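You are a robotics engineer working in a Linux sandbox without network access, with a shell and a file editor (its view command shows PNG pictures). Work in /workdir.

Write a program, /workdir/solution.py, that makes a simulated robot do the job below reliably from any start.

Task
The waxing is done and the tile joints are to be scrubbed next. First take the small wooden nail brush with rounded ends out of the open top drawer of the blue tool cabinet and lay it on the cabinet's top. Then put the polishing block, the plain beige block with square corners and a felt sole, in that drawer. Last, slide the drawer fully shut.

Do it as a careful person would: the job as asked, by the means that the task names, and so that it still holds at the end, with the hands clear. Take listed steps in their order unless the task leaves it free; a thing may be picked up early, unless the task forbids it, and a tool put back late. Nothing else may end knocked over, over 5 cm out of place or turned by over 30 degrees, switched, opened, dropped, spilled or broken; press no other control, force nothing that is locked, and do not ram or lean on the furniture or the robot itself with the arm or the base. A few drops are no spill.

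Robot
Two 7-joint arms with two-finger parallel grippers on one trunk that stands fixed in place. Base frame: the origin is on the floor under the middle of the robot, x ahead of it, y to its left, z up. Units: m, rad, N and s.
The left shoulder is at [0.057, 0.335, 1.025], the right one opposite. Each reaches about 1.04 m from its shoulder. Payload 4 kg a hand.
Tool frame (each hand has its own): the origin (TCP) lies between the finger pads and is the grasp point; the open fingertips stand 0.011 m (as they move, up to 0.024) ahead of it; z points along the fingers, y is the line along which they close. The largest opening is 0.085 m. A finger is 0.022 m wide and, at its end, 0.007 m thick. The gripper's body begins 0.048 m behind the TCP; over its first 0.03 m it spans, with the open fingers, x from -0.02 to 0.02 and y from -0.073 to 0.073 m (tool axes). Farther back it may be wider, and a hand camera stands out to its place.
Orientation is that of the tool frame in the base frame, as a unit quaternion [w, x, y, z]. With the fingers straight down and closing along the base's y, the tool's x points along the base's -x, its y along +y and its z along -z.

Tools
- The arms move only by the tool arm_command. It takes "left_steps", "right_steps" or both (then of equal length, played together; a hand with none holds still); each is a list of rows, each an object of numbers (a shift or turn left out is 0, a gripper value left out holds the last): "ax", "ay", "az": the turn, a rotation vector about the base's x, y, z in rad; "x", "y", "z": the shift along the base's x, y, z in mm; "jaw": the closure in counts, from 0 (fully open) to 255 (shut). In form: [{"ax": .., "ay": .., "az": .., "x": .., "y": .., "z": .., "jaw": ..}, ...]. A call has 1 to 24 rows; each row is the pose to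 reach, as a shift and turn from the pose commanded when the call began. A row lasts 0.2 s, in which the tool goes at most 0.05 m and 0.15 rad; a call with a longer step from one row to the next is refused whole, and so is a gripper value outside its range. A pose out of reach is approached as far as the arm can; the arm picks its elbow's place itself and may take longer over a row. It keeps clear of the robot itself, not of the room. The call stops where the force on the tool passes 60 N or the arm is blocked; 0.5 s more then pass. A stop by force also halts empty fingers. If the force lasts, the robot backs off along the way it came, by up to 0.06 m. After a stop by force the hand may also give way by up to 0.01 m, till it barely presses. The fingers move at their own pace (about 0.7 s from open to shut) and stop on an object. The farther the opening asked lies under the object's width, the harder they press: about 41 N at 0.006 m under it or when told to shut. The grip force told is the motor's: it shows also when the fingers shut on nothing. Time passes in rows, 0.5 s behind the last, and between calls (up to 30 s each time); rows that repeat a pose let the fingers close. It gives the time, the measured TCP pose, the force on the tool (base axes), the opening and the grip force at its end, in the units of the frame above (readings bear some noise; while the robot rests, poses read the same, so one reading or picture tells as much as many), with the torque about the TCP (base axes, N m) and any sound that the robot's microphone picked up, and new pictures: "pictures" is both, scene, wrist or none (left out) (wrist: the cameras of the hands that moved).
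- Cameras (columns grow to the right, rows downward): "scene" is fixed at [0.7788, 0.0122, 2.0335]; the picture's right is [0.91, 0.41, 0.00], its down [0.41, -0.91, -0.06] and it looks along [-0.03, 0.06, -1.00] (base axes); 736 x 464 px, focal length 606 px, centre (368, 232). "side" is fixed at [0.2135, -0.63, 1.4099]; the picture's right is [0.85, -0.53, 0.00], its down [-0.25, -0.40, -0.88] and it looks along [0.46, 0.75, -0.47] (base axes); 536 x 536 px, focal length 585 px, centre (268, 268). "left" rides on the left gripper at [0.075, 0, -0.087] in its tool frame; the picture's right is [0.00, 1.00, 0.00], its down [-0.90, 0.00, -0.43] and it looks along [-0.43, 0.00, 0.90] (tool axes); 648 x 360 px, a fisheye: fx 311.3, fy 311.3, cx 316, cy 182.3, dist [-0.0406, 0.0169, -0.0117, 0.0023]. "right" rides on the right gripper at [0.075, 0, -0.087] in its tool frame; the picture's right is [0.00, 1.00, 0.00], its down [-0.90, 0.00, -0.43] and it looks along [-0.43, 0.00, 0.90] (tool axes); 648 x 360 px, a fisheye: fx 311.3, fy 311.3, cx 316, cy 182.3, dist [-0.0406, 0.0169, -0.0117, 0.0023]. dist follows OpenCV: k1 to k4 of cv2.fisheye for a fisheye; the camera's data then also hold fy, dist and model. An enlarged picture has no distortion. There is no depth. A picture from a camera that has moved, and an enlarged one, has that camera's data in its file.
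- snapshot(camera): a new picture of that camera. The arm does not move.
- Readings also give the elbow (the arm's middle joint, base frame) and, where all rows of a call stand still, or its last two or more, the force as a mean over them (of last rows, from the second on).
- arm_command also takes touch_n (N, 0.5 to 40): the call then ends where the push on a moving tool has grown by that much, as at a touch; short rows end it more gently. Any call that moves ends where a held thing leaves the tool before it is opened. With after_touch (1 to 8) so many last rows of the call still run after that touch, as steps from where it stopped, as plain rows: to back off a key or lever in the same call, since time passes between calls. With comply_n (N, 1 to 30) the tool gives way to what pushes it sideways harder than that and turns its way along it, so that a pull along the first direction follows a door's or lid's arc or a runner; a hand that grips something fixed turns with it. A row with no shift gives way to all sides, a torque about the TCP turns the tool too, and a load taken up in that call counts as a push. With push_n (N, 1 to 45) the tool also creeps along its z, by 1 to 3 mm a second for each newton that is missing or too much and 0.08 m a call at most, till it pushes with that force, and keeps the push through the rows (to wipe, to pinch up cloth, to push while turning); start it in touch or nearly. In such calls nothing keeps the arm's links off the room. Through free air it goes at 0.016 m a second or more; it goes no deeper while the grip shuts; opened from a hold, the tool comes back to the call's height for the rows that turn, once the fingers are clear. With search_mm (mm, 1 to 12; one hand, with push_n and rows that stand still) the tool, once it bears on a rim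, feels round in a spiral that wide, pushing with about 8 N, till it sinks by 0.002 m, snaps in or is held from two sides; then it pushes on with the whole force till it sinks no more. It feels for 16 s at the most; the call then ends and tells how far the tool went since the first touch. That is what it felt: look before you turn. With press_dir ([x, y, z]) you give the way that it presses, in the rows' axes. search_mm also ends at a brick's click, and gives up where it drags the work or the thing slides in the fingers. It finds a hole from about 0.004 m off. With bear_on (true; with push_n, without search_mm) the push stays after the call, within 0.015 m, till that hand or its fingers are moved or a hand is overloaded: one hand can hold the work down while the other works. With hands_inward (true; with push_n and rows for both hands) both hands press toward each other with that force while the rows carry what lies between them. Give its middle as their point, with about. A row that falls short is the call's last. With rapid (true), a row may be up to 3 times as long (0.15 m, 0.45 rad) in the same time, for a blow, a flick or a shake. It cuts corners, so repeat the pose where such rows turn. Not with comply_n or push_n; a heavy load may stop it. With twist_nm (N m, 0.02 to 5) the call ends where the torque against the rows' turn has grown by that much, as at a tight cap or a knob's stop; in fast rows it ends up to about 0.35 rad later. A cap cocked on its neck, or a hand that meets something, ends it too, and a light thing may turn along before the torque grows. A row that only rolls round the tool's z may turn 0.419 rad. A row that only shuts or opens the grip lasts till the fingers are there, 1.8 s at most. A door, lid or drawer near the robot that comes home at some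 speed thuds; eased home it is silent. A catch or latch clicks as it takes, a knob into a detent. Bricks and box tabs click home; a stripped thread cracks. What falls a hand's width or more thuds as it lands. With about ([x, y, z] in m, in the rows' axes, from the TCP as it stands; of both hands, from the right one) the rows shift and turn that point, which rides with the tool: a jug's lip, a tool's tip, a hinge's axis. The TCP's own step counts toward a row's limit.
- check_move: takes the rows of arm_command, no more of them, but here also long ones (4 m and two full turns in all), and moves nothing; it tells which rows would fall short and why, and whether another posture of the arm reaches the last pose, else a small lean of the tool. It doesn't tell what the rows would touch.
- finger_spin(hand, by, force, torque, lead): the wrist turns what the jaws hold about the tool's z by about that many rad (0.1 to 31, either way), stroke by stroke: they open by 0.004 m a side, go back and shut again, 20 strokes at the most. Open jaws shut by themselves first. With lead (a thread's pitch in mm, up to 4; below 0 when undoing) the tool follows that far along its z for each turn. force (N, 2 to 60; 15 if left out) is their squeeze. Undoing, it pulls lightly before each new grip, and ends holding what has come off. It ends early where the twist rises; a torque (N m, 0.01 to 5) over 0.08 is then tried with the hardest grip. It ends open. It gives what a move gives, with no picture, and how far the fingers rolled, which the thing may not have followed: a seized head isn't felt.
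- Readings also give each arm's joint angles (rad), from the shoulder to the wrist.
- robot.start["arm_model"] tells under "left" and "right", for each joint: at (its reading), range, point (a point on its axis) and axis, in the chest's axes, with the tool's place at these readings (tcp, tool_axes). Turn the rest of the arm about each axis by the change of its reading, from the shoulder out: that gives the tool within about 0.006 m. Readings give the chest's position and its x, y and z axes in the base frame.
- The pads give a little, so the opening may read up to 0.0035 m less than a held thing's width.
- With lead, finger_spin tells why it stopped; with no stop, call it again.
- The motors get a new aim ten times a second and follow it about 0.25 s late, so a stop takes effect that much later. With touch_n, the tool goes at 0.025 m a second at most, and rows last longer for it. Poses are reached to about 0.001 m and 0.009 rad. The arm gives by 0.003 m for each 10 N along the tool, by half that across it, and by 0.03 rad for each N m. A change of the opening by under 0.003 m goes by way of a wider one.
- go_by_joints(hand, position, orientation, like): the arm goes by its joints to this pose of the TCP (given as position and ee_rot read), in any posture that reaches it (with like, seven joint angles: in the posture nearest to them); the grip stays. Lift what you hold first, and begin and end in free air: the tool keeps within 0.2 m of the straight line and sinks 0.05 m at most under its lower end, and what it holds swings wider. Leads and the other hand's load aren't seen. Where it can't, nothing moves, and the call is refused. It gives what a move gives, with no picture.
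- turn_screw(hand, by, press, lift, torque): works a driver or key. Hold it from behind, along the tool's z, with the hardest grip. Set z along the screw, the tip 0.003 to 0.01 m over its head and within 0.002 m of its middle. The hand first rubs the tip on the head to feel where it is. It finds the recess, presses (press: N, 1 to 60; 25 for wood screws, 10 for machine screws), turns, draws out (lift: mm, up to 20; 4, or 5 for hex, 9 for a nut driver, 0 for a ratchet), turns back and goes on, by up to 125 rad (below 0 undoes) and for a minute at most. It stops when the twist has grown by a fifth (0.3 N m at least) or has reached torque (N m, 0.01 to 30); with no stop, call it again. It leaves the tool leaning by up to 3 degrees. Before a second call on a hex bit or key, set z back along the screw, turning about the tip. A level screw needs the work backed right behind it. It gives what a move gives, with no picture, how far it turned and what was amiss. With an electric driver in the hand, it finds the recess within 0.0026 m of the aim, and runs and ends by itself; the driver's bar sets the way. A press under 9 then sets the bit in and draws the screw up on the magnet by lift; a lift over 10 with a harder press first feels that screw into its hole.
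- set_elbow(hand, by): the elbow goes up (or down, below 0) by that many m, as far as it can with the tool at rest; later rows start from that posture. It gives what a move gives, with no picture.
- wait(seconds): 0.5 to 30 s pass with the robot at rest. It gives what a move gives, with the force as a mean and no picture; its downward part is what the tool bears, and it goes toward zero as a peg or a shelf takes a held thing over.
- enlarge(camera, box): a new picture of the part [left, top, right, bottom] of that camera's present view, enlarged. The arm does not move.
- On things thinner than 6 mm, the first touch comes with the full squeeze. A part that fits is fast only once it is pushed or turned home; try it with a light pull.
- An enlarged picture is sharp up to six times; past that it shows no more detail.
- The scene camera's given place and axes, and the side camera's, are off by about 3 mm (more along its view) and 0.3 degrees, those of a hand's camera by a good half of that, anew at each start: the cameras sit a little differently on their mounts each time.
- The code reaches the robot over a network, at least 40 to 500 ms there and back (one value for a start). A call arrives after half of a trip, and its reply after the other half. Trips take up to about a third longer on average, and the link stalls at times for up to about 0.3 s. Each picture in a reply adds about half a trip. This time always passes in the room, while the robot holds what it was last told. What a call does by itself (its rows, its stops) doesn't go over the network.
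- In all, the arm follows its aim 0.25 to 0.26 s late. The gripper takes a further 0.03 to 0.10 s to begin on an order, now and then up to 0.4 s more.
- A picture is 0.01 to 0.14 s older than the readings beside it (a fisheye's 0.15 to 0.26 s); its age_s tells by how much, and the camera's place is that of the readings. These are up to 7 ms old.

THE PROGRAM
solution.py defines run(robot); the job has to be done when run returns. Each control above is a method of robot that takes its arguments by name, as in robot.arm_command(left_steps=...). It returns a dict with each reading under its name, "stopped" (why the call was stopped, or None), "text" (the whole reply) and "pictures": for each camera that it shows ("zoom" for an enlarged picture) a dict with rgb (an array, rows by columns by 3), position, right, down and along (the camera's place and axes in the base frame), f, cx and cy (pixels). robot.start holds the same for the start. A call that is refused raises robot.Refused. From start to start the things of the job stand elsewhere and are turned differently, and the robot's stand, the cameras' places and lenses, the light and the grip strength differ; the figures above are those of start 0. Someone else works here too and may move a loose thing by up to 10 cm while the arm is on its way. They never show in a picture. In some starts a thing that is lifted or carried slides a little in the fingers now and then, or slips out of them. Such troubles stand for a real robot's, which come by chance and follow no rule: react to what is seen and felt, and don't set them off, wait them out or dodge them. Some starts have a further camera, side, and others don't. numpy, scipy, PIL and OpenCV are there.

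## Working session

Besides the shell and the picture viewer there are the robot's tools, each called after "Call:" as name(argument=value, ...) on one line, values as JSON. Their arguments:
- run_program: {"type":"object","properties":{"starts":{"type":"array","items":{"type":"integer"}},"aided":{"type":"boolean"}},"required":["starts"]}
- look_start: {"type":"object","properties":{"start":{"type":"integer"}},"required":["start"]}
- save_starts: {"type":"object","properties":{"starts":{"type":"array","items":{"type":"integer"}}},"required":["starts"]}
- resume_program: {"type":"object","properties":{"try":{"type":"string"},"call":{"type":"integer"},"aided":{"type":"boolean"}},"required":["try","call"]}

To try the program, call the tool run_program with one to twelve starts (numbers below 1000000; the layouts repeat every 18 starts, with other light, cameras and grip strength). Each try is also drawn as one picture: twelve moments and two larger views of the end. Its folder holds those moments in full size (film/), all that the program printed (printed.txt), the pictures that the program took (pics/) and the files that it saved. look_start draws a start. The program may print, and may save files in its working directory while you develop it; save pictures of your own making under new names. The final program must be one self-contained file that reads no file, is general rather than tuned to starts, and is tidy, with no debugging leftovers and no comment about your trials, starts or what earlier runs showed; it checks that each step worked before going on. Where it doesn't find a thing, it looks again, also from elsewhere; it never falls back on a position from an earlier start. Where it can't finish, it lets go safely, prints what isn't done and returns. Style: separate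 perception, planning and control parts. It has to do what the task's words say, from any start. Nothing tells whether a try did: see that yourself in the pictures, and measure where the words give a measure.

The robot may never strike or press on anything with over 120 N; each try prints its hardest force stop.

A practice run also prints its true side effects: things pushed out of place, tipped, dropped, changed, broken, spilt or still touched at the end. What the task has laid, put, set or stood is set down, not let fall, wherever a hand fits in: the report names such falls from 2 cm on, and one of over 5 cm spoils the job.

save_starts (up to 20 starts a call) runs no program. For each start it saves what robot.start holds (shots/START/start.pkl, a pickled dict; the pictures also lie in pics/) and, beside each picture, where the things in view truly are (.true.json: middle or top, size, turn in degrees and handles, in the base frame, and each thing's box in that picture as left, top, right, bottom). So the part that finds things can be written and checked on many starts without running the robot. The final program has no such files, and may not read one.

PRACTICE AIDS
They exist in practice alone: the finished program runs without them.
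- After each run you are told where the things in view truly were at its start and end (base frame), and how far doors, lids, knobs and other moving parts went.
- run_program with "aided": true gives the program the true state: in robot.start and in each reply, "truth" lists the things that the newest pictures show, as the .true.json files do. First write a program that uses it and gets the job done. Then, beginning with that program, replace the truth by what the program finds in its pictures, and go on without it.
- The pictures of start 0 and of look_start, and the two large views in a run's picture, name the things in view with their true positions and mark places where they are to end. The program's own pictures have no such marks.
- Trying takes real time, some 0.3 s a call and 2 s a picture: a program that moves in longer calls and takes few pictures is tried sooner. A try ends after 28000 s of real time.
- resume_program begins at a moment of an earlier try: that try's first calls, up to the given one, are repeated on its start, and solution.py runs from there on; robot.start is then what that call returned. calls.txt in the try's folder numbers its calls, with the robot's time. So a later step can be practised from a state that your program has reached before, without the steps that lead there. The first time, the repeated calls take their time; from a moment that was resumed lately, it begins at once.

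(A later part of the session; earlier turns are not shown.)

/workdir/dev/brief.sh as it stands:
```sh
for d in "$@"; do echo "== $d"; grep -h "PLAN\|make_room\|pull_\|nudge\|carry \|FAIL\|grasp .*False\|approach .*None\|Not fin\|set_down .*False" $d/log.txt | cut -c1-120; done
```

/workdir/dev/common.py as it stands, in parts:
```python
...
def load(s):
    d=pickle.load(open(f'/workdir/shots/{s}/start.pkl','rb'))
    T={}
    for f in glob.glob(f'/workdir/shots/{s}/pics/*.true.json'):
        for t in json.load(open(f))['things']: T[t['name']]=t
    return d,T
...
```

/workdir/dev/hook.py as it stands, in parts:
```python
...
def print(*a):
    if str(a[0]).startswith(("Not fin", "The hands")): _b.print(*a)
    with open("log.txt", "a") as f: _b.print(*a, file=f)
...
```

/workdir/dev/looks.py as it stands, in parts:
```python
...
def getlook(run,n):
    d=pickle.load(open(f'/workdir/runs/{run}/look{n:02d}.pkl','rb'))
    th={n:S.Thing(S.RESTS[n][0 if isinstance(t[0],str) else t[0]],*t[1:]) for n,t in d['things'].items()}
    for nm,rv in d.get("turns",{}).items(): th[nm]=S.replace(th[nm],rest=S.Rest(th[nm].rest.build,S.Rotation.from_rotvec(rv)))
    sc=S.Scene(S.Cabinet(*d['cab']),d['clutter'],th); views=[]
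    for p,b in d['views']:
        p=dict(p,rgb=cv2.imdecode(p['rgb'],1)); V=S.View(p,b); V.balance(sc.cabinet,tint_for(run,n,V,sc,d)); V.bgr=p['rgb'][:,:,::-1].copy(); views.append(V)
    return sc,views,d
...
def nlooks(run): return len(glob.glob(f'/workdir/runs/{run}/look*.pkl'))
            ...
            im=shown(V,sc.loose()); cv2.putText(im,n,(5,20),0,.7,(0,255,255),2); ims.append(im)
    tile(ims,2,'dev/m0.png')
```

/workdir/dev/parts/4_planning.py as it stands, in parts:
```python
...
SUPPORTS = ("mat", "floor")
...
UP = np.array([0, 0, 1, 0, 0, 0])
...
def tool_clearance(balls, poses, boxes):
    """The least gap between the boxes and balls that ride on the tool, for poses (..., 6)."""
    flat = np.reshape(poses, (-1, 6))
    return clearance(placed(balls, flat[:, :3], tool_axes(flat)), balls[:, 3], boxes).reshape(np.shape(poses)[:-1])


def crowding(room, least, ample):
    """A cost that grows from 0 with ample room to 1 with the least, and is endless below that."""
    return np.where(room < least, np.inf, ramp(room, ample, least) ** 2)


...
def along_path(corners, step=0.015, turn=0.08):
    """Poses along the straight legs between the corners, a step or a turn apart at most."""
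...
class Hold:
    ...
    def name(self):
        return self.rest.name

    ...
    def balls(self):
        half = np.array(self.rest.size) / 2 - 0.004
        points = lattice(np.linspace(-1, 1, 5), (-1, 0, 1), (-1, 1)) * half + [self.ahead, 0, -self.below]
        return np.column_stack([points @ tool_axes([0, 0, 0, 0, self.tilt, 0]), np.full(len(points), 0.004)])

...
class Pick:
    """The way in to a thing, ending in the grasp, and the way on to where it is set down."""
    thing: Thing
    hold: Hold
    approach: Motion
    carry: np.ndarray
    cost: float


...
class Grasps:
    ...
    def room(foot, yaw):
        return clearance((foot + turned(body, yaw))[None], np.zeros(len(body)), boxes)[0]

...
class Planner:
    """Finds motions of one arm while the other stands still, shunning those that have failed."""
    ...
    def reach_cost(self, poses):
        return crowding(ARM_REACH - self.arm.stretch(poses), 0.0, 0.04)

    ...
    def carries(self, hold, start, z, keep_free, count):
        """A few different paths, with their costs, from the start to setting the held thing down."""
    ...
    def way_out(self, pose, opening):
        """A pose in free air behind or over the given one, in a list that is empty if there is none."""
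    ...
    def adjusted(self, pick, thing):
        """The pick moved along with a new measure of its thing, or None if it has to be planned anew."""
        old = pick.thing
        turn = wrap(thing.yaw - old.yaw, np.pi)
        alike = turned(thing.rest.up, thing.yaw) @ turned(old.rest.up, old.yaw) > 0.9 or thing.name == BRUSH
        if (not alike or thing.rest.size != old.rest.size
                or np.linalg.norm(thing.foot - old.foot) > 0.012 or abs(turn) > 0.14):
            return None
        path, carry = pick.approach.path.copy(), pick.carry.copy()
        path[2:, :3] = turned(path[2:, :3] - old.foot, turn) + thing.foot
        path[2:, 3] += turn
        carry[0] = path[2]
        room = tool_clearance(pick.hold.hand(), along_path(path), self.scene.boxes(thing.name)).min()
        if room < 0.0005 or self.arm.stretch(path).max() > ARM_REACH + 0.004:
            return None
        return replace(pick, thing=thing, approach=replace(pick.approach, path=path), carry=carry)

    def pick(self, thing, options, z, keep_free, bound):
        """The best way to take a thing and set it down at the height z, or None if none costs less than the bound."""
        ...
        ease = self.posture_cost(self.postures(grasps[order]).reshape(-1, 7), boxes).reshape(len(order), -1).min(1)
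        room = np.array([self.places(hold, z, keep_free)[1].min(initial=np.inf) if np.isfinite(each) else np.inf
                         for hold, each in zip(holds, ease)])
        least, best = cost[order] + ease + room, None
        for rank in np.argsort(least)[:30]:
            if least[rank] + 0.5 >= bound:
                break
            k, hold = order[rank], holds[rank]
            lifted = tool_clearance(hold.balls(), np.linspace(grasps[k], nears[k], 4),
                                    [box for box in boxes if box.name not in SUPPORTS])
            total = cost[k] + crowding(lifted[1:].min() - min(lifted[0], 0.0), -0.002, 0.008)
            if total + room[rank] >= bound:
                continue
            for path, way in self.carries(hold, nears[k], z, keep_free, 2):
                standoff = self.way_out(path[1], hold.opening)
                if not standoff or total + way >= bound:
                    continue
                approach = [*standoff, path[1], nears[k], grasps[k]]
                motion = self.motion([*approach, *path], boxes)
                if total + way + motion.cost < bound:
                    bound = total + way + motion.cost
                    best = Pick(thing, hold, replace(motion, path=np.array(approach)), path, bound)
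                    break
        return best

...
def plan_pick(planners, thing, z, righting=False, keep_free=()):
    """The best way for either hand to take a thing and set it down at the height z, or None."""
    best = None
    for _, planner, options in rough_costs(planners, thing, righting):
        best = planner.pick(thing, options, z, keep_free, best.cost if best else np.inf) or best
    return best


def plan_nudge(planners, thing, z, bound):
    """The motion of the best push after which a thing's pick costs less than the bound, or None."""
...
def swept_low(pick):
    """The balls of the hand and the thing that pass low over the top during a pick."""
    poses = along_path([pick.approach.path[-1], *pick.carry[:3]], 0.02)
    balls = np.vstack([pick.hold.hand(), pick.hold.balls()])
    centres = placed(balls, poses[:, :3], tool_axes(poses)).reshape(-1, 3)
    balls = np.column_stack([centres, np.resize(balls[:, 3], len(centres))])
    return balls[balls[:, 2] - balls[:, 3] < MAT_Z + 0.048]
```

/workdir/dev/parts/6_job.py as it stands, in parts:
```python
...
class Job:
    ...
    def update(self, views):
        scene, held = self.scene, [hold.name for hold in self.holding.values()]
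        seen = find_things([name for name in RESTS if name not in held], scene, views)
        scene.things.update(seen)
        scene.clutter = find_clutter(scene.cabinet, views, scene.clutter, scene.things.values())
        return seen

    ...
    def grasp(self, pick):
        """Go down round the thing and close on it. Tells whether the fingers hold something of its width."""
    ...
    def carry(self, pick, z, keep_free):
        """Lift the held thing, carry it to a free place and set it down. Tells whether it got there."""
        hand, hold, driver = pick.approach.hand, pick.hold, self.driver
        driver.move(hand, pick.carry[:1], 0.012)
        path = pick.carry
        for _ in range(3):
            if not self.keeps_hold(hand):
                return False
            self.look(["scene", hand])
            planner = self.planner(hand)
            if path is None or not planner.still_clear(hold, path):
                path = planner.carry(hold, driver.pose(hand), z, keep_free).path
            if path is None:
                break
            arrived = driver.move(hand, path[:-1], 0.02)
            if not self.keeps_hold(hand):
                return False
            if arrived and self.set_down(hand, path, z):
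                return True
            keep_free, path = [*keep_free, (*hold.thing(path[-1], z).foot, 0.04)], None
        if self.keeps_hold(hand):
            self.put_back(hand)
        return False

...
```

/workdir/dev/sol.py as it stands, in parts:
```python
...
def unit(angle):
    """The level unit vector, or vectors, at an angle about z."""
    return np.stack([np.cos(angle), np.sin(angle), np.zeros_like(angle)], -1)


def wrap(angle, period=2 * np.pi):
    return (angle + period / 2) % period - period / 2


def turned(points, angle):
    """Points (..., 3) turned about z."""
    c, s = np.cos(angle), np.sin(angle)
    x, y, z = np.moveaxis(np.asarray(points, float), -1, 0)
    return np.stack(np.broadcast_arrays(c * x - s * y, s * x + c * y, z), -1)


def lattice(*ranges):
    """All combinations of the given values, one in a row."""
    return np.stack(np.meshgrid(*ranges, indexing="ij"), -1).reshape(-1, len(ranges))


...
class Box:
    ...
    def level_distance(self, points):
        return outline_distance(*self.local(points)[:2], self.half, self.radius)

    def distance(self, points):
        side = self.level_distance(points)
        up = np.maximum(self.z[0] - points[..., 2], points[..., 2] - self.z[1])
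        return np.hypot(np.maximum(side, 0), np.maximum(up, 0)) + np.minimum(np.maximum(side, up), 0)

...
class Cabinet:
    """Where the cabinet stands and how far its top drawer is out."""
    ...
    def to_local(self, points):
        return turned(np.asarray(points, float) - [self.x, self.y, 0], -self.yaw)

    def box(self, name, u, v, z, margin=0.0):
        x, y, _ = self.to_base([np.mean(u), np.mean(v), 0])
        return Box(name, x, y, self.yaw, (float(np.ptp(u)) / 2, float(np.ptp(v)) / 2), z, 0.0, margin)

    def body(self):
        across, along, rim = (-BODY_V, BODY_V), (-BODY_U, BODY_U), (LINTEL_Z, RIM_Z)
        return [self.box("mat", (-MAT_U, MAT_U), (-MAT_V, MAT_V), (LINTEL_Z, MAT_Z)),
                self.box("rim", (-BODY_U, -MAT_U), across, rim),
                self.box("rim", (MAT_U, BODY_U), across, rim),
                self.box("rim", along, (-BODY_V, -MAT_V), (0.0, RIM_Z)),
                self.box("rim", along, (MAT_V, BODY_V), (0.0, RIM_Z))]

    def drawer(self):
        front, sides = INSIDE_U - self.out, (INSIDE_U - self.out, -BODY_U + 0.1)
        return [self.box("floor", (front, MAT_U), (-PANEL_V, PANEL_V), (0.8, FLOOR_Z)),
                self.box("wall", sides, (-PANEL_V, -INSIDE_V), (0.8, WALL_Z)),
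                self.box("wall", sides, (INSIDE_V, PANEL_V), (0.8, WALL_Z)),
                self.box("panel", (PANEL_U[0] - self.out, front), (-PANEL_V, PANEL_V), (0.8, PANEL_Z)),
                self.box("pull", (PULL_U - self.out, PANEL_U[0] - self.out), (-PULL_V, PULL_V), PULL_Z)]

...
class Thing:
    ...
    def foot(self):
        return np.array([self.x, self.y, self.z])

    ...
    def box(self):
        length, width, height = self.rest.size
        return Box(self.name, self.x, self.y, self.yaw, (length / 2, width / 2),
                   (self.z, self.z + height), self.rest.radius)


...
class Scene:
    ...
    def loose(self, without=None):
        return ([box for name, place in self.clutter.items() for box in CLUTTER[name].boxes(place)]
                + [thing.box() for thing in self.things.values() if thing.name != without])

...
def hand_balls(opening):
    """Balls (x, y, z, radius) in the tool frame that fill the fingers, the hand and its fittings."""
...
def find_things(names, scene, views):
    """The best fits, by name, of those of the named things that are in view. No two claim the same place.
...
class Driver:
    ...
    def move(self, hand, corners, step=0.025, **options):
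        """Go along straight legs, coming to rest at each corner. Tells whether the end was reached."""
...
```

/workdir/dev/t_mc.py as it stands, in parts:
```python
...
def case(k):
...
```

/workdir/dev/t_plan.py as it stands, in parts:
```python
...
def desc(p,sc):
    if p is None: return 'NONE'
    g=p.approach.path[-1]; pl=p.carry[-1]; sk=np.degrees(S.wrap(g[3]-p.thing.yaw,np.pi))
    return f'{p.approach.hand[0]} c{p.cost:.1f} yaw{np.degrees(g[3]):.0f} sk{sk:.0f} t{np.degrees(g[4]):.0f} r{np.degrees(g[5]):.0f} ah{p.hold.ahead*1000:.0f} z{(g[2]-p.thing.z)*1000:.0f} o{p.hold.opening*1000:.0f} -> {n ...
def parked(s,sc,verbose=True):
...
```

Call:
run_program(starts=[10,12,16], aided=true)

```text
start 10: the program ran to its end; ended at 140 s after 72 calls; force stops 0; side effects: none; picture: runs/016_start10/film.png
truly, at the start (base frame, m): nail brush middle [0.462, -0.003, 0.869], turned -122.0 degrees; cabinet top top [0.861, -0.154, 0.96], turned -135.0 degrees; felt polishing block middle [0.618, -0.141, 0.976], turned -161.0 degrees; top cabinet drawer inside top [0.678, 0.029, 0.852], turned -135.0 degrees; top cabinet drawer middle [0.615, 0.093, 0.872], slid to 0.25 (shut 0.0, open 0.375); paste wax tin middle [0.751, -0.111, 0.974], turned -45.0 degrees; hand brush middle [0.679, -0.325, 0.999], turned -45.0 degrees
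truly, at the end (base frame, m): nail brush middle [0.75, -0.234, 0.977], turned -171.0 degrees; cabinet top top [0.861, -0.154, 0.96], turned -135.0 degrees; felt polishing block middle [0.618, -0.219, 0.976], turned -162.0 degrees; top cabinet drawer inside top [0.678, 0.029, 0.852], turned -135.0 degrees; top cabinet drawer middle [0.615, 0.093, 0.872], slid to 0.25 (shut 0.0, open 0.375)
truly, parts that move: top cabinet drawer slides from 0 (shut) to 375 (open) mm: 250 at the start, 250 to 250 on the way, 250 at the end; second cabinet drawer slides from 0 (shut) to 375 (open) mm: 0 at the start, 0 to 0 on the way, 0 at the end; third cabinet drawer slides from 0 (shut) to 375 (open) mm: 0 at the start, 0 to 0 on the way, 0 at the end; fourth cabinet drawer slides from 0 (shut) to 375 (open) mm: 0 at the start, 0 to 0 on the way, 0 at the end; degreaser bottle trigger turns from 0 (shut) to 20 (open) degrees: -0 at the start, -0 to -0 on the way, -0 at the end
Not finished, as there is no safe way to take the polishing block: the polishing block is not in the drawer; the drawer is not shut.

start 12: the program ran to its end; ended at 186 s after 99 calls; force stops 0; side effects: none; picture: runs/016_start12/film.png
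truly, at the start (base frame, m): nail brush middle [0.652, 0.26, 0.869], turned 100.0 degrees; cabinet top top [0.968, 0.15, 0.96], turned -90.0 degrees; felt polishing block middle [0.888, -0.021, 0.976], turned -84.0 degrees; top cabinet drawer inside top [0.709, 0.15, 0.852], turned -90.0 degrees; top cabinet drawer middle [0.619, 0.15, 0.872], slid to 0.25 (shut 0.0, open 0.375)
truly, at the end (base frame, m): nail brush middle [0.938, 0.118, 0.977], turned 166.0 degrees; cabinet top top [0.968, 0.15, 0.96], turned -90.0 degrees; felt polishing block middle [0.92, -0.075, 0.868], turned -54.0 degrees; top cabinet drawer middle [0.869, 0.15, 0.872], slid to -0.0 (shut 0.0, open 0.375)
truly, parts that move: top cabinet drawer slides from 0 (shut) to 375 (open) mm: 250 at the start, -0 to 250 on the way, -0 at the end; degreaser bottle trigger turns from 0 (shut) to 20 (open) degrees: -0 at the start, -0 to -0 on the way, -0 at the end; second cabinet drawer slides from 0 (shut) to 375 (open) mm: 0 at the start, 0 to 0 on the way, 0 at the end; third cabinet drawer slides from 0 (shut) to 375 (open) mm: 0 at the start, 0 to 0 on the way, 0 at the end; fourth cabinet drawer slides from 0 (shut) to 375 (open) mm: 0 at the start, 0 to 0 on the way, 0 at the end

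start 16: the program ran to its end; ended at 259 s after 157 calls; force stops 0; side effects: none; picture: runs/016_start16/film.png
truly, at the start (base frame, m): nail brush middle [0.65, 0.017, 0.869], turned -23.0 degrees; cabinet top top [0.918, 0.15, 0.96], turned -90.0 degrees; felt polishing block middle [0.915, -0.012, 0.976], turned 110.0 degrees; top cabinet drawer inside top [0.659, 0.15, 0.852], turned -90.0 degrees; top cabinet drawer middle [0.569, 0.15, 0.872], slid to 0.25 (shut 0.0, open 0.375); paste wax tin middle [0.752, 0.17, 0.974], turned 0.0 degrees; batch card middle [0.737, 0.35, 0.96], turned -90.0 degrees
truly, at the end (base frame, m): nail brush middle [0.865, 0.132, 0.977], turned -34.0 degrees; cabinet top top [0.918, 0.15, 0.96], turned -90.0 degrees; felt polishing block middle [0.829, 0.193, 0.868], turned 166.0 degrees; top cabinet drawer middle [0.819, 0.15, 0.872], slid to -0.0 (shut 0.0, open 0.375)
truly, parts that move: top cabinet drawer slides from 0 (shut) to 375 (open) mm: 250 at the start, -0 to 250 on the way, -0 at the end; degreaser bottle trigger turns from 0 (shut) to 20 (open) degrees: -0 at the start, -0 to -0 on the way, -0 at the end; second cabinet drawer slides from 0 (shut) to 375 (open) mm: 0 at the start, 0 to 0 on the way, 0 at the end; third cabinet drawer slides from 0 (shut) to 375 (open) mm: 0 at the start, 0 to 0 on the way, 0 at the end; fourth cabinet drawer slides from 0 (shut) to 375 (open) mm: 0 at the start, 0 to 0 on the way, 0 at the end
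```

```bash
cd /workdir; sh dev/brief.sh runs/016_start10 runs/016_start16; tail -12 runs/016_start10/log.txt | cut -c1-330; ls runs/016_start10 runs/016_start10/film
```

```text
== runs/016_start10
[33] PLAN 9.4s right c1.3 yaw66 sk10 t22 r9 ah3 z33 o61 -> [ 0.747 -0.23   0.993  0.152]
[90] carry 1s -> True
[93] PLAN 4.5s right c1.4 yaw9 sk-10 t15 r0 ah2 z38 o75 -> [ 0.519 -0.045  0.89   0.566]
[112] approach 2s -> None
[113] PLAN 1.0s NONE
[113] make_room 0s -> False
[113] nudge 21s -> False
Not finished, as there is no safe way to take the polishing block: the polishing block is not in the drawer; the drawer 
== runs/016_start16
[35] PLAN 4.2s left c1.9 yaw-33 sk-10 t38 r0 ah5 z29 o71 -> [ 0.86   0.12   0.989 -0.612]
    PLAY FAILED miss [-0.878  0.476 -0.209] stopped in row 1 (left hand): the held thing left the tool; the commanded po
[75] carry 1s -> False
[76] PLAN 3.9s left c1.9 yaw-34 sk0 t38 r0 ah5 z29 o61 -> [ 0.86   0.135  0.989 -0.595]
[115] carry 1s -> True
[118] PLAN 1.7s left c3.5 yaw140 sk30 t-53 r-9 ah-6 z38 o85 -> [0.539 0.212 0.89  1.048]
    PLAY FAILED miss [-0.198 -0.69  -5.744] None open 0.0523 q[ 0.335  1.019  0.086  0.639 -0.471  0.623 -2.435] {}
    PLAY FAILED miss [ 1.839 -0.771 39.552] stopped in row 3 (left hand): the held thing left the tool; the commanded po
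[162] set_down 0s -> False
[165] carry 1s -> False
[167] PLAN 1.7s left c0.6 yaw-127 sk-10 t30 r0 ah4 z27 o85 -> [ 0.58   0.193  0.879 -0.264]
[214] carry 1s -> True
[91] look7 0.9s ['N0 [-0.024 -0.137  0.96 ] yaw8.5 q0.99 ERR(1.0,0.9,-0.5)', 'P0 [-0.184 -0.163  0.96 ] yaw19.6 q0.93 ERR(1.4,2.9,0.6)'] {}
[93] look8 0.9s ['N0 [-0.024 -0.137  0.96 ] yaw8.5 q0.99 ERR(1.0,0.9,-0.5)', 'P0 [-0.184 -0.163  0.96 ] yaw19.5 q0.93 ERR(1.4,2.9,0.5)'] {}
[93] PLAN 4.5s right c1.4 yaw9 sk-10 t15 r0 ah2 z38 o75 -> [ 0.519 -0.045  0.89   0.566]
    jaws right 0.075 -> 0.0745 F[0.1, -0.3, 0.0] grip 0.1
[104] look9 0.9s ['N0 [-0.022 -0.137  0.96 ] yaw8.4 q1.00 ERR(2.0,0.1,-0.6)', 'P0 [-0.185 -0.167  0.96 ] yaw19.2 q0.99 ERR(-2.7,0.2,0.2)'] {}
[108] look10 1.3s ['N0 [-0.022 -0.137  0.96 ] yaw8.2 q0.98 ERR(2.0,0.1,-0.8)', 'P0 [-0.131 -0.219  0.96 ] yaw17.9 q0.98 ERR(-0.7,3.2,-0.1)'] {}
[112] approach 2s -> None
[113] look11 0.9s ['N0 [-0.022 -0.137  0.96 ] yaw8.5 q1.00 ERR(2.1,0.1,-0.5)', 'P0 [-0.13  -0.223  0.96 ] yaw18.3 q0.96 ERR(-3.0,0.3,0.3)'] {}
[113] PLAN 1.0s NONE
[113] make_room 0s -> False
[113] nudge 21s -> False
Not finished, as there is no safe way to take the polishing block: the polishing block is not in the drawer; the drawer is not shut.
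runs/016_start10:
calls.txt
film
film.png
log.txt
look01.pkl
look02.pkl
look03.pkl
look04.pkl
look05.pkl
look06.pkl
look07.pkl
look08.pkl
look09.pkl
look10.pkl
look11.pkl
pics
printed.txt
solution.py

runs/016_start10/film:
00_0s.png
01_10s.png
02_23s.png
03_47s.png
04_57s.png
05_63s.png
06_72s.png
07_82s.png
08_90s.png
09_103s.png
10_112s.png
11_140s.png
```

View /workdir/runs/016_start10/film.png

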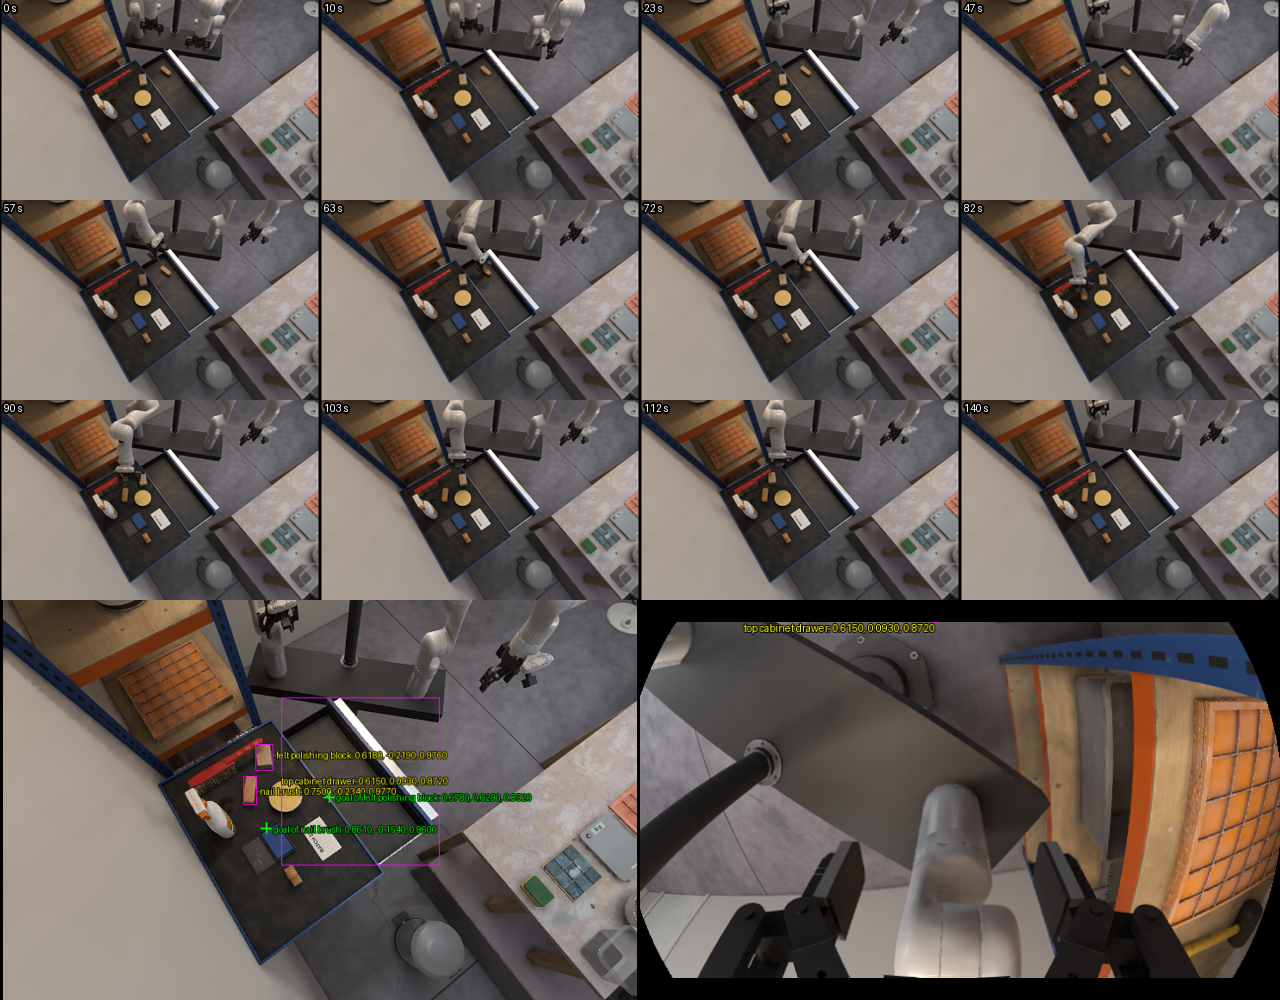

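```bash
cd /workdir
cat dev/t_mc.py; cat dev/t_nudge.py; cat dev/t_right.py; grep -n "hand brush" shots/10/*/*scene*.true.json shots/10/*.json 2>/dev/null | head -3
```

```text
from t_plan import *
import multiprocessing as mp
def case(k):
    rng=np.random.default_rng(k); s=k%18; sc=scene_of(s); name=(S.BLOCK,S.BRUSH)[(k//18)%2]; th=sc.things[name]
    for _ in range(200):
        d=rng.uniform(.05,.1)*S.unit(rng.uniform(0,7)); t=replace(th,x=th.x+d[0],y=th.y+d[1])
        pts=t.foot+S.turned(S.lattice(np.linspace(-.5,.5,9),np.linspace(-.5,.5,5),[.5])*t.rest.size,t.yaw); l=sc.cabinet.to_local(pts)
        if t.z>.9: ok=(abs(l[:,0])<.218).all() and (abs(l[:,1])<.328).all()
        else: ok=(l[:,0]>-.458).all() and (l[:,0]<-.23).all() and (abs(l[:,1])<.297).all()
        if ok and all(b.level_distance(pts).min()>.003 for b in sc.loose(name) if (b.z[0]>.9)==(t.z>.9) and b.name not in('ink pad',)) : break
    sc.things[name]=t
    return s,sc,t
def one(k):
    s,sc,t=case(k); A,J=parked(s,sc,False); t0=time.time()
    p=S.plan_pick([S.Planner(h,A,J,sc) for h in S.HANDS],t,S.FLOOR_Z if t.name==S.BLOCK else S.MAT_Z)
    return k,s,t.name[:4],np.round(sc.cabinet.to_local(t.foot)[:2],3).tolist(),round(np.degrees(S.wrap(t.yaw-sc.cabinet.yaw,np.pi))),p.cost if p else np.inf,time.time()-t0
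if __name__=='__main__':
    R=mp.Pool(2).map(one,range(int(sys.argv[1])))
    for r in R:
        if r[5]>6: print(r)
    for n in('poli','nail'):
        c=np.array([r[5] for r in R if r[2]==n]); print(n,len(c),'none',np.isinf(c).sum(),'>5',(c>5).sum(),'>3',(c>3).sum())
    print(np.mean([r[6] for r in R]),max(r[6] for r in R))
from t_mc import *
def one(k):
    s,sc,t=case(k); A,J=parked(s,sc,False); t0=time.time()
    PL=[S.Planner(h,A,J,sc) for h in S.HANDS]
    m,c=S.plan_nudge(PL,t,S.FLOOR_Z if t.name==S.BLOCK else S.MAT_Z)
    d='' if m is None else f'{m.hand} mc{m.cost:.1f} yaw{np.degrees(m.path[-1,3]):.0f} t{np.degrees(m.path[-1,4]):.0f} from{S.turned(m.path[-2,:3]-t.foot,-t.yaw)*1000} by{S.turned(m.path[-1,:3]-m.path[-2,:3],-t.yaw)*1000}'
    return f'{k} {s} {t.name[:4]} xy{t.foot[:2]} {np.degrees(S.wrap(t.yaw,np.pi)):.0f} c{c:.1f} {d} {time.time()-t0:.0f}s'
if __name__=='__main__':
    for r in mp.Pool(2).imap(one,[int(a) for a in sys.argv[1:]]): print(r)
from t_mc import *
def one(k):
    rng=np.random.default_rng(k); s=k%18; sc=scene_of(s); A,J=parked(s,sc,False); t0=time.time()
    rest=S.RESTS[S.BLOCK][rng.choice([1,2,2,3])]; b=sc.things.pop(S.BRUSH)
    if rng.random()<.7:
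        for _ in range(99):
            t=S.Thing(rest,*sc.cabinet.to_base([rng.uniform(-.44,-.24),rng.uniform(-.25,.2),.852]),rng.uniform(0,7))
            pts=t.foot+S.turned(S.lattice((-.5,.5),(-.5,.5),[.5])*rest.size,t.yaw)
            if sc.cabinet.to_local(pts)[:,0].min()>-.46: break
    else: t=replace(sc.things[S.BLOCK],rest=rest,yaw=rng.uniform(0,7))
    line=f'{k} r{S.RESTS[S.BLOCK].index(rest)} uv{sc.cabinet.to_local(t.foot)} {np.degrees(S.wrap(t.yaw-sc.cabinet.yaw)):.0f}:'
    for step in range(5):
        sc.things[S.BLOCK]=t; PL=[S.Planner(h,A,J,sc) for h in S.HANDS]
        p=S.plan_pick(PL,t,S.FLOOR_Z,True); how='tip'
        if p is None: p=S.plan_pick(PL,t,S.FLOOR_Z); how='plain'
        if p is None: line+=' NONE'; break
        line+=f' {how} {p.approach.hand[0]}{p.cost:.1f} t{np.degrees(p.approach.path[-1,4]):.0f}'
        t=p.hold.thing(p.carry[-1],S.FLOOR_Z)
        if t.rest.upright: line+=' OK'; break
    return line+f' {time.time()-t0:.0f}s'
if __name__=='__main__':
    for r in mp.Pool(2).imap(one,range(int(sys.argv[1]),int(sys.argv[2]))): print(r)
shots/10/pics/000_scene.true.json:1:{"time_s": 0.0, "things": [{"name": "nail brush", "centre": [0.462, -0.003, 0.869], "size": [0.095, 0.036, 0.034], "yaw": -122.0, "tilt": 0, "foot_top_z": [0.852, 0.886], "box": [369, 153, 394, 176]}, {"name": "cabinet top", "top": [0.861, -0.154, 0.96], "size": [0.656, 0.436], "yaw": -135.0}, {"name": "felt polishing block", "centre": [0.618, -0.141, 0.976], "size": [0.08, 0.05, 0.032], "yaw": -161.0, "tilt": 0, "foot_top_z": [0.96, 0.992], "box": [318, 171, 338, 201]}, {"name": "top cabinet drawer inside", "top": [0.678, 0.029, 0.852], "size": [0.6, 0.402], "yaw": -135.0}, {"name": "top cabinet drawer", "centre": [0.615, 0.093, 0.872], "handles": [[0.499, 0.208,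 0.912]], "moves": "slides", "axis": [-0.71, 0.71, 0.0], "now": 0.25, "shut_open": [0.0, 0.375], "box": [323, 113, 506, 307]}, {"name": "paste wax tin", "centre": [0.751, -0.111, 0.974], "size": [0.11, 0.11, 0.029], "yaw": -45.0, "tilt": 0, "foot_top_z": [0.96, 0.989], "box": [308, 209, 348, 248]}, {"name": "hand brush", "centre": [0.679, -0.325, 0.999], "size": [0.284, 0.036, 0.078], "yaw": -45.0, "tilt": 0, "foot_top_z": [0.96, 1.038], "handles": [[0.619, -0.265, 1.023]], "box": [214, 160, 302, 218]}]}
```

```bash
cd /workdir; cp -r dev/parts dev/parts_v3; python - <<'E'
import re
p='dev/parts/4_planning.py'; s=open(p).read()
s=s.replace('''    """The way in to a thing, ending in the grasp, and the way on to where it is set down."""
    thing: Thing
    hold: Hold
    approach: Motion
    carry: np.ndarray
''','''    """The way in to a thing, ending in the grasp, the way up from there, and the way on to where it is set down."""
    thing: Thing
    hold: Hold
    approach: Motion
    lift: np.ndarray
    carry: np.ndarray
''')
s=s.replace('''        path, carry = pick.approach.path.copy(), pick.carry.copy()
        path[2:, :3] = turned(path[2:, :3] - old.foot, turn) + thing.foot
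        path[2:, 3] += turn
        carry[0] = path[2]
''','''        path, lift = pick.approach.path.copy(), pick.lift.copy()
        for poses in (path[2:], lift):
            poses[:, :3] = turned(poses[:, :3] - old.foot, turn) + thing.foot
            poses[:, 3] += turn
''')
s=s.replace('''        return replace(pick, thing=thing, approach=replace(pick.approach, path=path), carry=carry)
''','''        return replace(pick, thing=thing, approach=replace(pick.approach, path=path), lift=lift,
                       carry=np.vstack([lift[-1], pick.carry[1:]]))

    def lift(self, hold, grasp, near, boxes):
        """The corners and the cost of the way up with a thing: straight, or first sideways from under an overhang."""
        slides = lattice((0.025, 0.045, 0.065), np.arange(12) * np.pi / 6)
        lows = grasp + 0.004 * UP + np.pad(slides[:, :1] * unit(slides[:, 1]), ((0, 0), (0, 3)))
        walls = [box for box in boxes if box.name not in SUPPORTS]
        for ways, extra in ((np.array([[(grasp + near) / 2, near]]), 0.0),
                            (np.stack([lows, lows + (near[2] - grasp[2]) * UP], 1), 0.5 + 10 * slides[:, 0])):
            poses = np.concatenate([np.linspace(grasp, ways[:, 0], 5), np.linspace(ways[:, 0], ways[:, 1], 4)[1:]])
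            thing, hand = (tool_clearance(balls, poses, walls) for balls in (hold.balls(), hand_balls(hold.width)))
            cost = (extra + crowding(thing[2:].min(0) - np.minimum(thing[0], 0.0), -0.002, 0.008)
                    + crowding(hand.min(0), 0.002, 0.006) + np.where(self.reach_cost(ways).max(1) > 1, np.inf, 0))
            if np.isfinite(cost.min()):
                break
        return ways[cost.argmin(), 0 if len(ways) > 1 else 1:], cost.min()
''')
s=s.replace('''            lifted = tool_clearance(hold.balls(), np.linspace(grasps[k], nears[k], 4),
                                    [box for box in boxes if box.name not in SUPPORTS])
            total = cost[k] + crowding(lifted[1:].min() - min(lifted[0], 0.0), -0.002, 0.008)
            if total + room[rank] >= bound:
                continue
            for path, way in self.carries(hold, nears[k], z, keep_free, 2):
                standoff = self.way_out(path[1], hold.opening)
                if not standoff or total + way >= bound:
                    continue
                approach = [*standoff, path[1], nears[k], grasps[k]]
                motion = self.motion([*approach, *path], boxes)
                if total + way + motion.cost < bound:
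                    bound = total + way + motion.cost
                    best = Pick(thing, hold, replace(motion, path=np.array(approach)), path, bound)
                    break
''','''            lift, total = self.lift(hold, grasps[k], nears[k], boxes)
            total += cost[k]
            if total + room[rank] >= bound:
                continue
            for path, way in self.carries(hold, lift[-1], z, keep_free, 2):
                via = path[1] if len(lift) == 1 else nears[k]
                standoff = self.way_out(via, hold.opening)
                if not standoff or total + way >= bound:
                    continue
                approach = [*standoff, via, nears[k], grasps[k]]
                motion = self.motion([*approach, *lift, *path[1:]], boxes)
                if total + way + motion.cost < bound:
                    bound = total + way + motion.cost
                    best = Pick(thing, hold, replace(motion, path=np.array(approach)), lift, path, bound)
                    break
''')
s=s.replace("along_path([pick.approach.path[-1], *pick.carry[:3]], 0.02)","along_path([pick.approach.path[-1], *pick.lift, *pick.carry[1:3]], 0.02)")
open(p,'w').write(s)
p='dev/parts/6_job.py'; s=open(p).read()
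s=s.replace("driver.move(hand, pick.carry[:1], 0.012)","driver.move(hand, pick.lift, 0.012)")
open(p,'w').write(s)
p='dev/t_mc.py'; s=open(p).read()
s=s.replace("all(b.level_distance(pts).min()>.003 for b in sc.loose(name) if (b.z[0]>.9)==(t.z>.9) and b.name not in('ink pad',))","all(b.distance(pts).min()>.003 for b in sc.loose(name) if b.name not in('card','ink pad')) and all(b.level_distance(pts).min()>.003 for b in sc.loose(name) if b.name=='ink pad' and t.z>.9)")
open(p,'w').write(s)
E
cat > dev/t_lookplan.py <<'E'
# plan from a saved look: python dev/t_lookplan.py RUN n name(b|p) [nudge]
from looks import *
from t_plan import desc,parked
run,n=sys.argv[1],int(sys.argv[2]); name=S.BRUSH if sys.argv[3]=='b' else S.BLOCK
sc,views,d=getlook(run,n); sc.things.update(S.find_things(list(S.RESTS),sc,views))
s=int(run.split('start')[1])%18; A,J=parked(s,sc,False); PL=[S.Planner(h,A,J,sc) for h in S.HANDS]
t=sc.things[name]; z=S.MAT_Z if name==S.BRUSH else S.FLOOR_Z; t0=time.time()
p=S.plan_pick(PL,t,z); print(sc.cabinet.to_local(t.foot),desc(p,sc),time.time()-t0)
if p: print(1000*(p.lift-p.approach.path[-1])[:,:3])
if len(sys.argv)>4: t0=time.time(); m=S.plan_nudge(PL,t,z,np.inf); print(m,time.time()-t0)
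E
export OMP_NUM_THREADS=1; sh dev/build.sh dev; python dev/t_lookplan.py 016_start10 11 p
```

```text
[-0.13 -0.22  0.96] r c3.5 yaw-131 sk30 t0 r9 ah21 z30 o85 -> [-325. -170.] yaw33 h1.048 mc0.2 4.084978818893433
[[22.5  38.97  4.  ]
 [22.5  38.97 41.57]]
```

```bash
cd /workdir; export OMP_NUM_THREADS=1; time python dev/t_mc.py 216
```

```text
(15, 15, 'poli', [0.018, -0.19], 5, inf, 0.6127200126647949)
(37, 1, 'poli', [-0.004, -0.162], 64, inf, 0.9301314353942871)
(39, 3, 'poli', [-0.099, -0.223], 4, inf, 0.45981502532958984)
(41, 5, 'poli', [-0.025, -0.174], 52, inf, 0.8006415367126465)
(42, 6, 'poli', [-0.085, -0.271], 4, inf, 0.497204065322876)
(52, 16, 'poli', [0.073, -0.159], -70, inf, 1.050138235092163)
(84, 12, 'poli', [0.007, -0.169], -84, inf, 0.8919813632965088)
(109, 1, 'poli', [0.056, -0.14], 64, inf, 0.7440619468688965)
(113, 5, 'poli', [0.037, -0.06], 52, np.float64(7.971831300675479), 5.618348836898804)
(114, 6, 'poli', [-0.086, -0.249], 4, inf, 0.570746660232544)
(115, 7, 'poli', [-0.07, -0.205], 51, inf, 0.5932004451751709)
(120, 12, 'poli', [0.005, -0.135], -84, inf, 0.5689139366149902)
(123, 15, 'poli', [0.035, -0.193], 5, inf, 0.42075157165527344)
(124, 16, 'poli', [0.076, -0.138], -70, inf, 0.4757537841796875)
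(138, 12, 'nail', [-0.26, 0.054], -80, np.float64(7.057462008838601), 1.6305787563323975)
(147, 3, 'poli', [-0.088, -0.242], 4, inf, 0.4632868766784668)
(149, 5, 'poli', [0.038, -0.162], 52, inf, 0.41393470764160156)
(151, 7, 'poli', [-0.126, -0.251], 51, np.float64(6.380591566649404), 3.20487642288208)
(155, 11, 'poli', [0.01, -0.192], 3, inf, 0.6736371517181396)
(158, 14, 'poli', [0.092, -0.154], 3, np.float64(6.515016210683112), 0.9048788547515869)
(180, 0, 'poli', [-0.073, -0.21], 75, np.float64(6.389898056135181), 1.027021884918213)
(181, 1, 'poli', [-0.065, -0.184], 64, inf, 0.8248264789581299)
(190, 10, 'poli', [-0.121, -0.242], 64, np.float64(8.639234338085245), 0.8564798831939697)
(192, 12, 'poli', [-0.118, -0.245], -84, np.float64(6.87062439607761), 0.8139934539794922)
(194, 14, 'poli', [0.117, -0.102], 3, inf, 0.5294592380523682)
(202, 4, 'nail', [-0.437, 0.133], 87, inf, 0.3769533634185791)
(205, 7, 'nail', [-0.316, -0.266], 8, inf, 0.4470996856689453)
poli 108 none 18 >5 30 >3 52
nail 108 none 2 >5 3 >3 6
2.882643796779491 22.3971164226532
real	5m44.186s
user	9m45.373s
sys	0m10.463s
```

```bash
cd /workdir; cat > dev/moves.py <<'E'
from looks import *
for run in sorted(os.path.basename(p) for a in sys.argv[1:] for p in glob.glob('/workdir/runs/'+a)):
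    prev={}; touched=set(); out=[]
    for n in range(1,nlooks(run)+1):
        d=pickle.load(open(f'/workdir/runs/{run}/look{n:02d}.pkl','rb')); c=S.Cabinet(*d['cab'])
        for k,tn in ((S.BRUSH,'nail brush'),(S.BLOCK,'felt polishing block')):
            g=d['truth'].get(tn)
            if k in d['holding'] or (n>2 and k not in d['things']): touched.add(k)
            if not g: continue
            if k in prev and k not in touched and np.linalg.norm(np.subtract(g['centre'],prev[k]['centre']))>.015:
                dv=np.subtract(g['centre'],prev[k]['centre'])
                out.append(f"{k[:4]} uv{c.to_local(prev[k]['centre'])[:2].round(3)}->{c.to_local(g['centre'])[:2].round(3)} d{np.linalg.norm(dv)*1000:.0f} dxy{(dv[:2]*1000).round()} dyaw{g['yaw']-prev[k]['yaw']:.0f} rel{np.degrees(S.wrap(np.radians(g['yaw'])-c.yaw,np.pi)):.0f} t{d['reading']['time_s']:.0f}")
            prev[k]=g
    if nlooks(run): print(run,*out)
E
python dev/moves.py '008*' '009*' '01[1-9]*'
```

```text
008_start0 nail uv[-0.3 -0.1]->[-0.3 -0.2] d64 dxy[ -9. -63.] dyaw-3 rel-20 t56
008_start4
009_start1
009_start2
009_start3
009_start5
009_start6 poli uv[-0.1 -0.2]->[-0.  -0.2] d53 dxy[52. -9.] dyaw-3 rel1 t119
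009_start7
009_start8 poli uv[-0.1 -0.1]->[-0.1 -0.2] d69 dxy[ 39. -57.] dyaw0 rel67 t105
009_start9
013_start1 nail uv[-0.3  0.1]->[-0.2  0.2] d89 dxy[84. 28.] dyaw-2 rel-40 t60
013_start2 nail uv[-0.4 -0.1]->[-0.5 -0.1] d107 dxy[-107.    0.] dyaw0 rel-29 t106
013_start3
013_start8
014_start1
014_start2 nail uv[-0.4 -0.1]->[-0.5 -0.1] d107 dxy[-107.    0.] dyaw0 rel-29 t105
014_start3
014_start8
015_start10 nail uv[-0.4 -0.2]->[-0.3 -0.2] d95 dxy[ 11. -94.] dyaw2 rel-75 t64 poli uv[-0.2 -0.2]->[-0.2 -0.2] d18 dxy[-4. 18.] dyaw26 rel90 t211
015_start11
015_start12 poli uv[-0.1 -0.2]->[-0.  -0.2] d78 dxy[78.  6.] dyaw1 rel-83 t115 poli uv[-0.  -0.2]->[ 0.  -0.2] d27 dxy[26.  7.] dyaw23 rel-60 t167
015_start13
015_start14
015_start15
015_start16 nail uv[-0.3 -0.1]->[-0.3 -0.1] d84 dxy[-83. -10.] dyaw4 rel-19 t65
015_start17
016_start10 poli uv[-0.2 -0.2]->[-0.1 -0.2] d78 dxy[  0. -78.] dyaw-1 rel63 t108
016_start12
016_start16
```

```bash
cd /workdir; export OMP_NUM_THREADS=1; cat > dev/t_nudge.py <<'E'
from t_mc import *
def one(k):
    s,sc,t=case(k); A,J=parked(s,sc,False); t0=time.time()
    PL=[S.Planner(h,A,J,sc) for h in S.HANDS]
    m=S.plan_nudge(PL,t,S.FLOOR_Z if t.name==S.BLOCK else S.MAT_Z,np.inf)
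    d='NONE' if m is None else f'{m.hand} mc{m.cost:.1f} yaw{np.degrees(m.path[-1,3]):.0f} t{np.degrees(m.path[-1,4]):.0f} from{S.turned(m.path[-2,:3]-t.foot,-t.yaw)*1000} by{S.turned(m.path[-1,:3]-m.path[-2,:3],-t.yaw)*1000}'
    return f'{k} {s} {t.name[:4]} xy{t.foot[:2]} {np.degrees(S.wrap(t.yaw,np.pi)):.0f} {d} {time.time()-t0:.0f}s'
if __name__=='__main__':
    for r in mp.Pool(2).imap(one,[int(a) for a in sys.argv[1:]]): print(r)
E
python dev/t_nudge.py 15 37 39 41 42 52 84 109 114 115 120 123 124 147 149 155 181 194
cat > dev/t_show.py <<'E'
from t_mc import *
def plot(sc,extra=(),label=''):
    im=np.full((400,400,3),255,np.uint8); c=sc.cabinet
    px=lambda p:(np.array([200,140])-c.to_local(p)[...,[1,0]]*560).astype(np.int32)
    for b in c.body()+c.drawer()[1:]+sc.loose()+list(extra):
        pts=S.turned(np.array([(-1,-1,0),(1,-1,0),(1,1,0),(-1,1,0)])*[*b.half,0],b.yaw)+[b.x,b.y,0]
        col={S.BLOCK:(0,0,255),S.BRUSH:(0,140,0)}.get(b.name,(90,90,90))
        if b.name=='tin': cv2.circle(im,tuple(px(np.array([b.x,b.y,0])).tolist()),int(b.half[0]*560),col)
        else: cv2.polylines(im,[px(pts)],True,col,1+(col[2]==255))
    cv2.putText(im,label,(5,390),0,.5,(0,0,0)); return im
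if __name__=='__main__':
    ims=[]
    for k in sys.argv[1:]:
        s,sc,t=case(int(k)); ims.append(plot(sc,label=f'{k} L{s} xy{t.foot[:2]}'))
    while len(ims)%4: ims.append(ims[0]*0)
    cv2.imwrite('dev/m0.png',np.vstack([np.hstack(ims[i:i+4]) for i in range(0,len(ims),4)]))
E
python dev/t_show.py 15 37 39 41 42 52 84 109 115 120 123 124 149 155 181 194
```

```text
15 15 poli xy[0.8 0.6] 50 left mc0.2 yaw-7 t40 from[65.48 -0.63 29.66] by[-22.43 -13.75   0.  ] 13s
37 1 poli xy[ 0.91 -0.01] 64 left mc0.1 yaw-24 t60 from[-29.48  58.66  25.73] by[  0.   -43.86   0.  ] 18s
39 3 poli xy[ 0.87 -0.07] 4 left mc2.1 yaw-50 t60 from[27.12 55.37 25.73] by[-31.83 -51.92   0.  ] 22s
41 5 poli xy[ 0.89 -0.07] 52 NONE 9s
42 6 poli xy[ 0.88 -0.17] 4 NONE 1s
52 16 poli xy[ 0.99 -0.01] -70 NONE 5s
84 12 poli xy[ 0.97 -0.02] -84 left mc0.0 yaw-22 t60 from[-18.14 -56.85  25.73] by[13.11 21.38  0.  ] 9s
109 1 poli xy[0.97 0.01] 64 left mc0.2 yaw-18 t60 from[16.69 58.82 25.73] by[ 13.52 -22.04   0.  ] 21s
114 6 poli xy[ 0.88 -0.15] 4 NONE 5s
115 7 poli xy[ 0.9  -0.11] 51 NONE 7s
120 12 poli xy[0.97 0.02] -84 left mc0.0 yaw-22 t60 from[ 10.76 -56.9   25.73] by[13.11 21.39  0.  ] 15s
123 15 poli xy[0.81 0.61] 50 NONE 5s
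124 16 poli xy[0.99 0.01] -70 NONE 4s
147 3 poli xy[ 0.88 -0.09] 4 NONE 7s
149 5 poli xy[ 0.96 -0.06] 52 right mc0.8 yaw19 t50 from[ -5.5  -49.29  27.98] by[-12.7   20.72   0.  ] 5s
155 11 poli xy[ 0.93 -0.04] 3 left mc2.0 yaw-50 t50 from[-65.37   3.72  27.98] by[20.61 12.63  0.  ] 5s
181 1 poli xy[ 0.85 -0.03] 64 left mc0.3 yaw-52 t60 from[-20.64  56.8   25.73] by[  0.   -42.79   0.  ] 21s
194 14 poli xy[ 1.03 -0.  ] 3 NONE 5s
```

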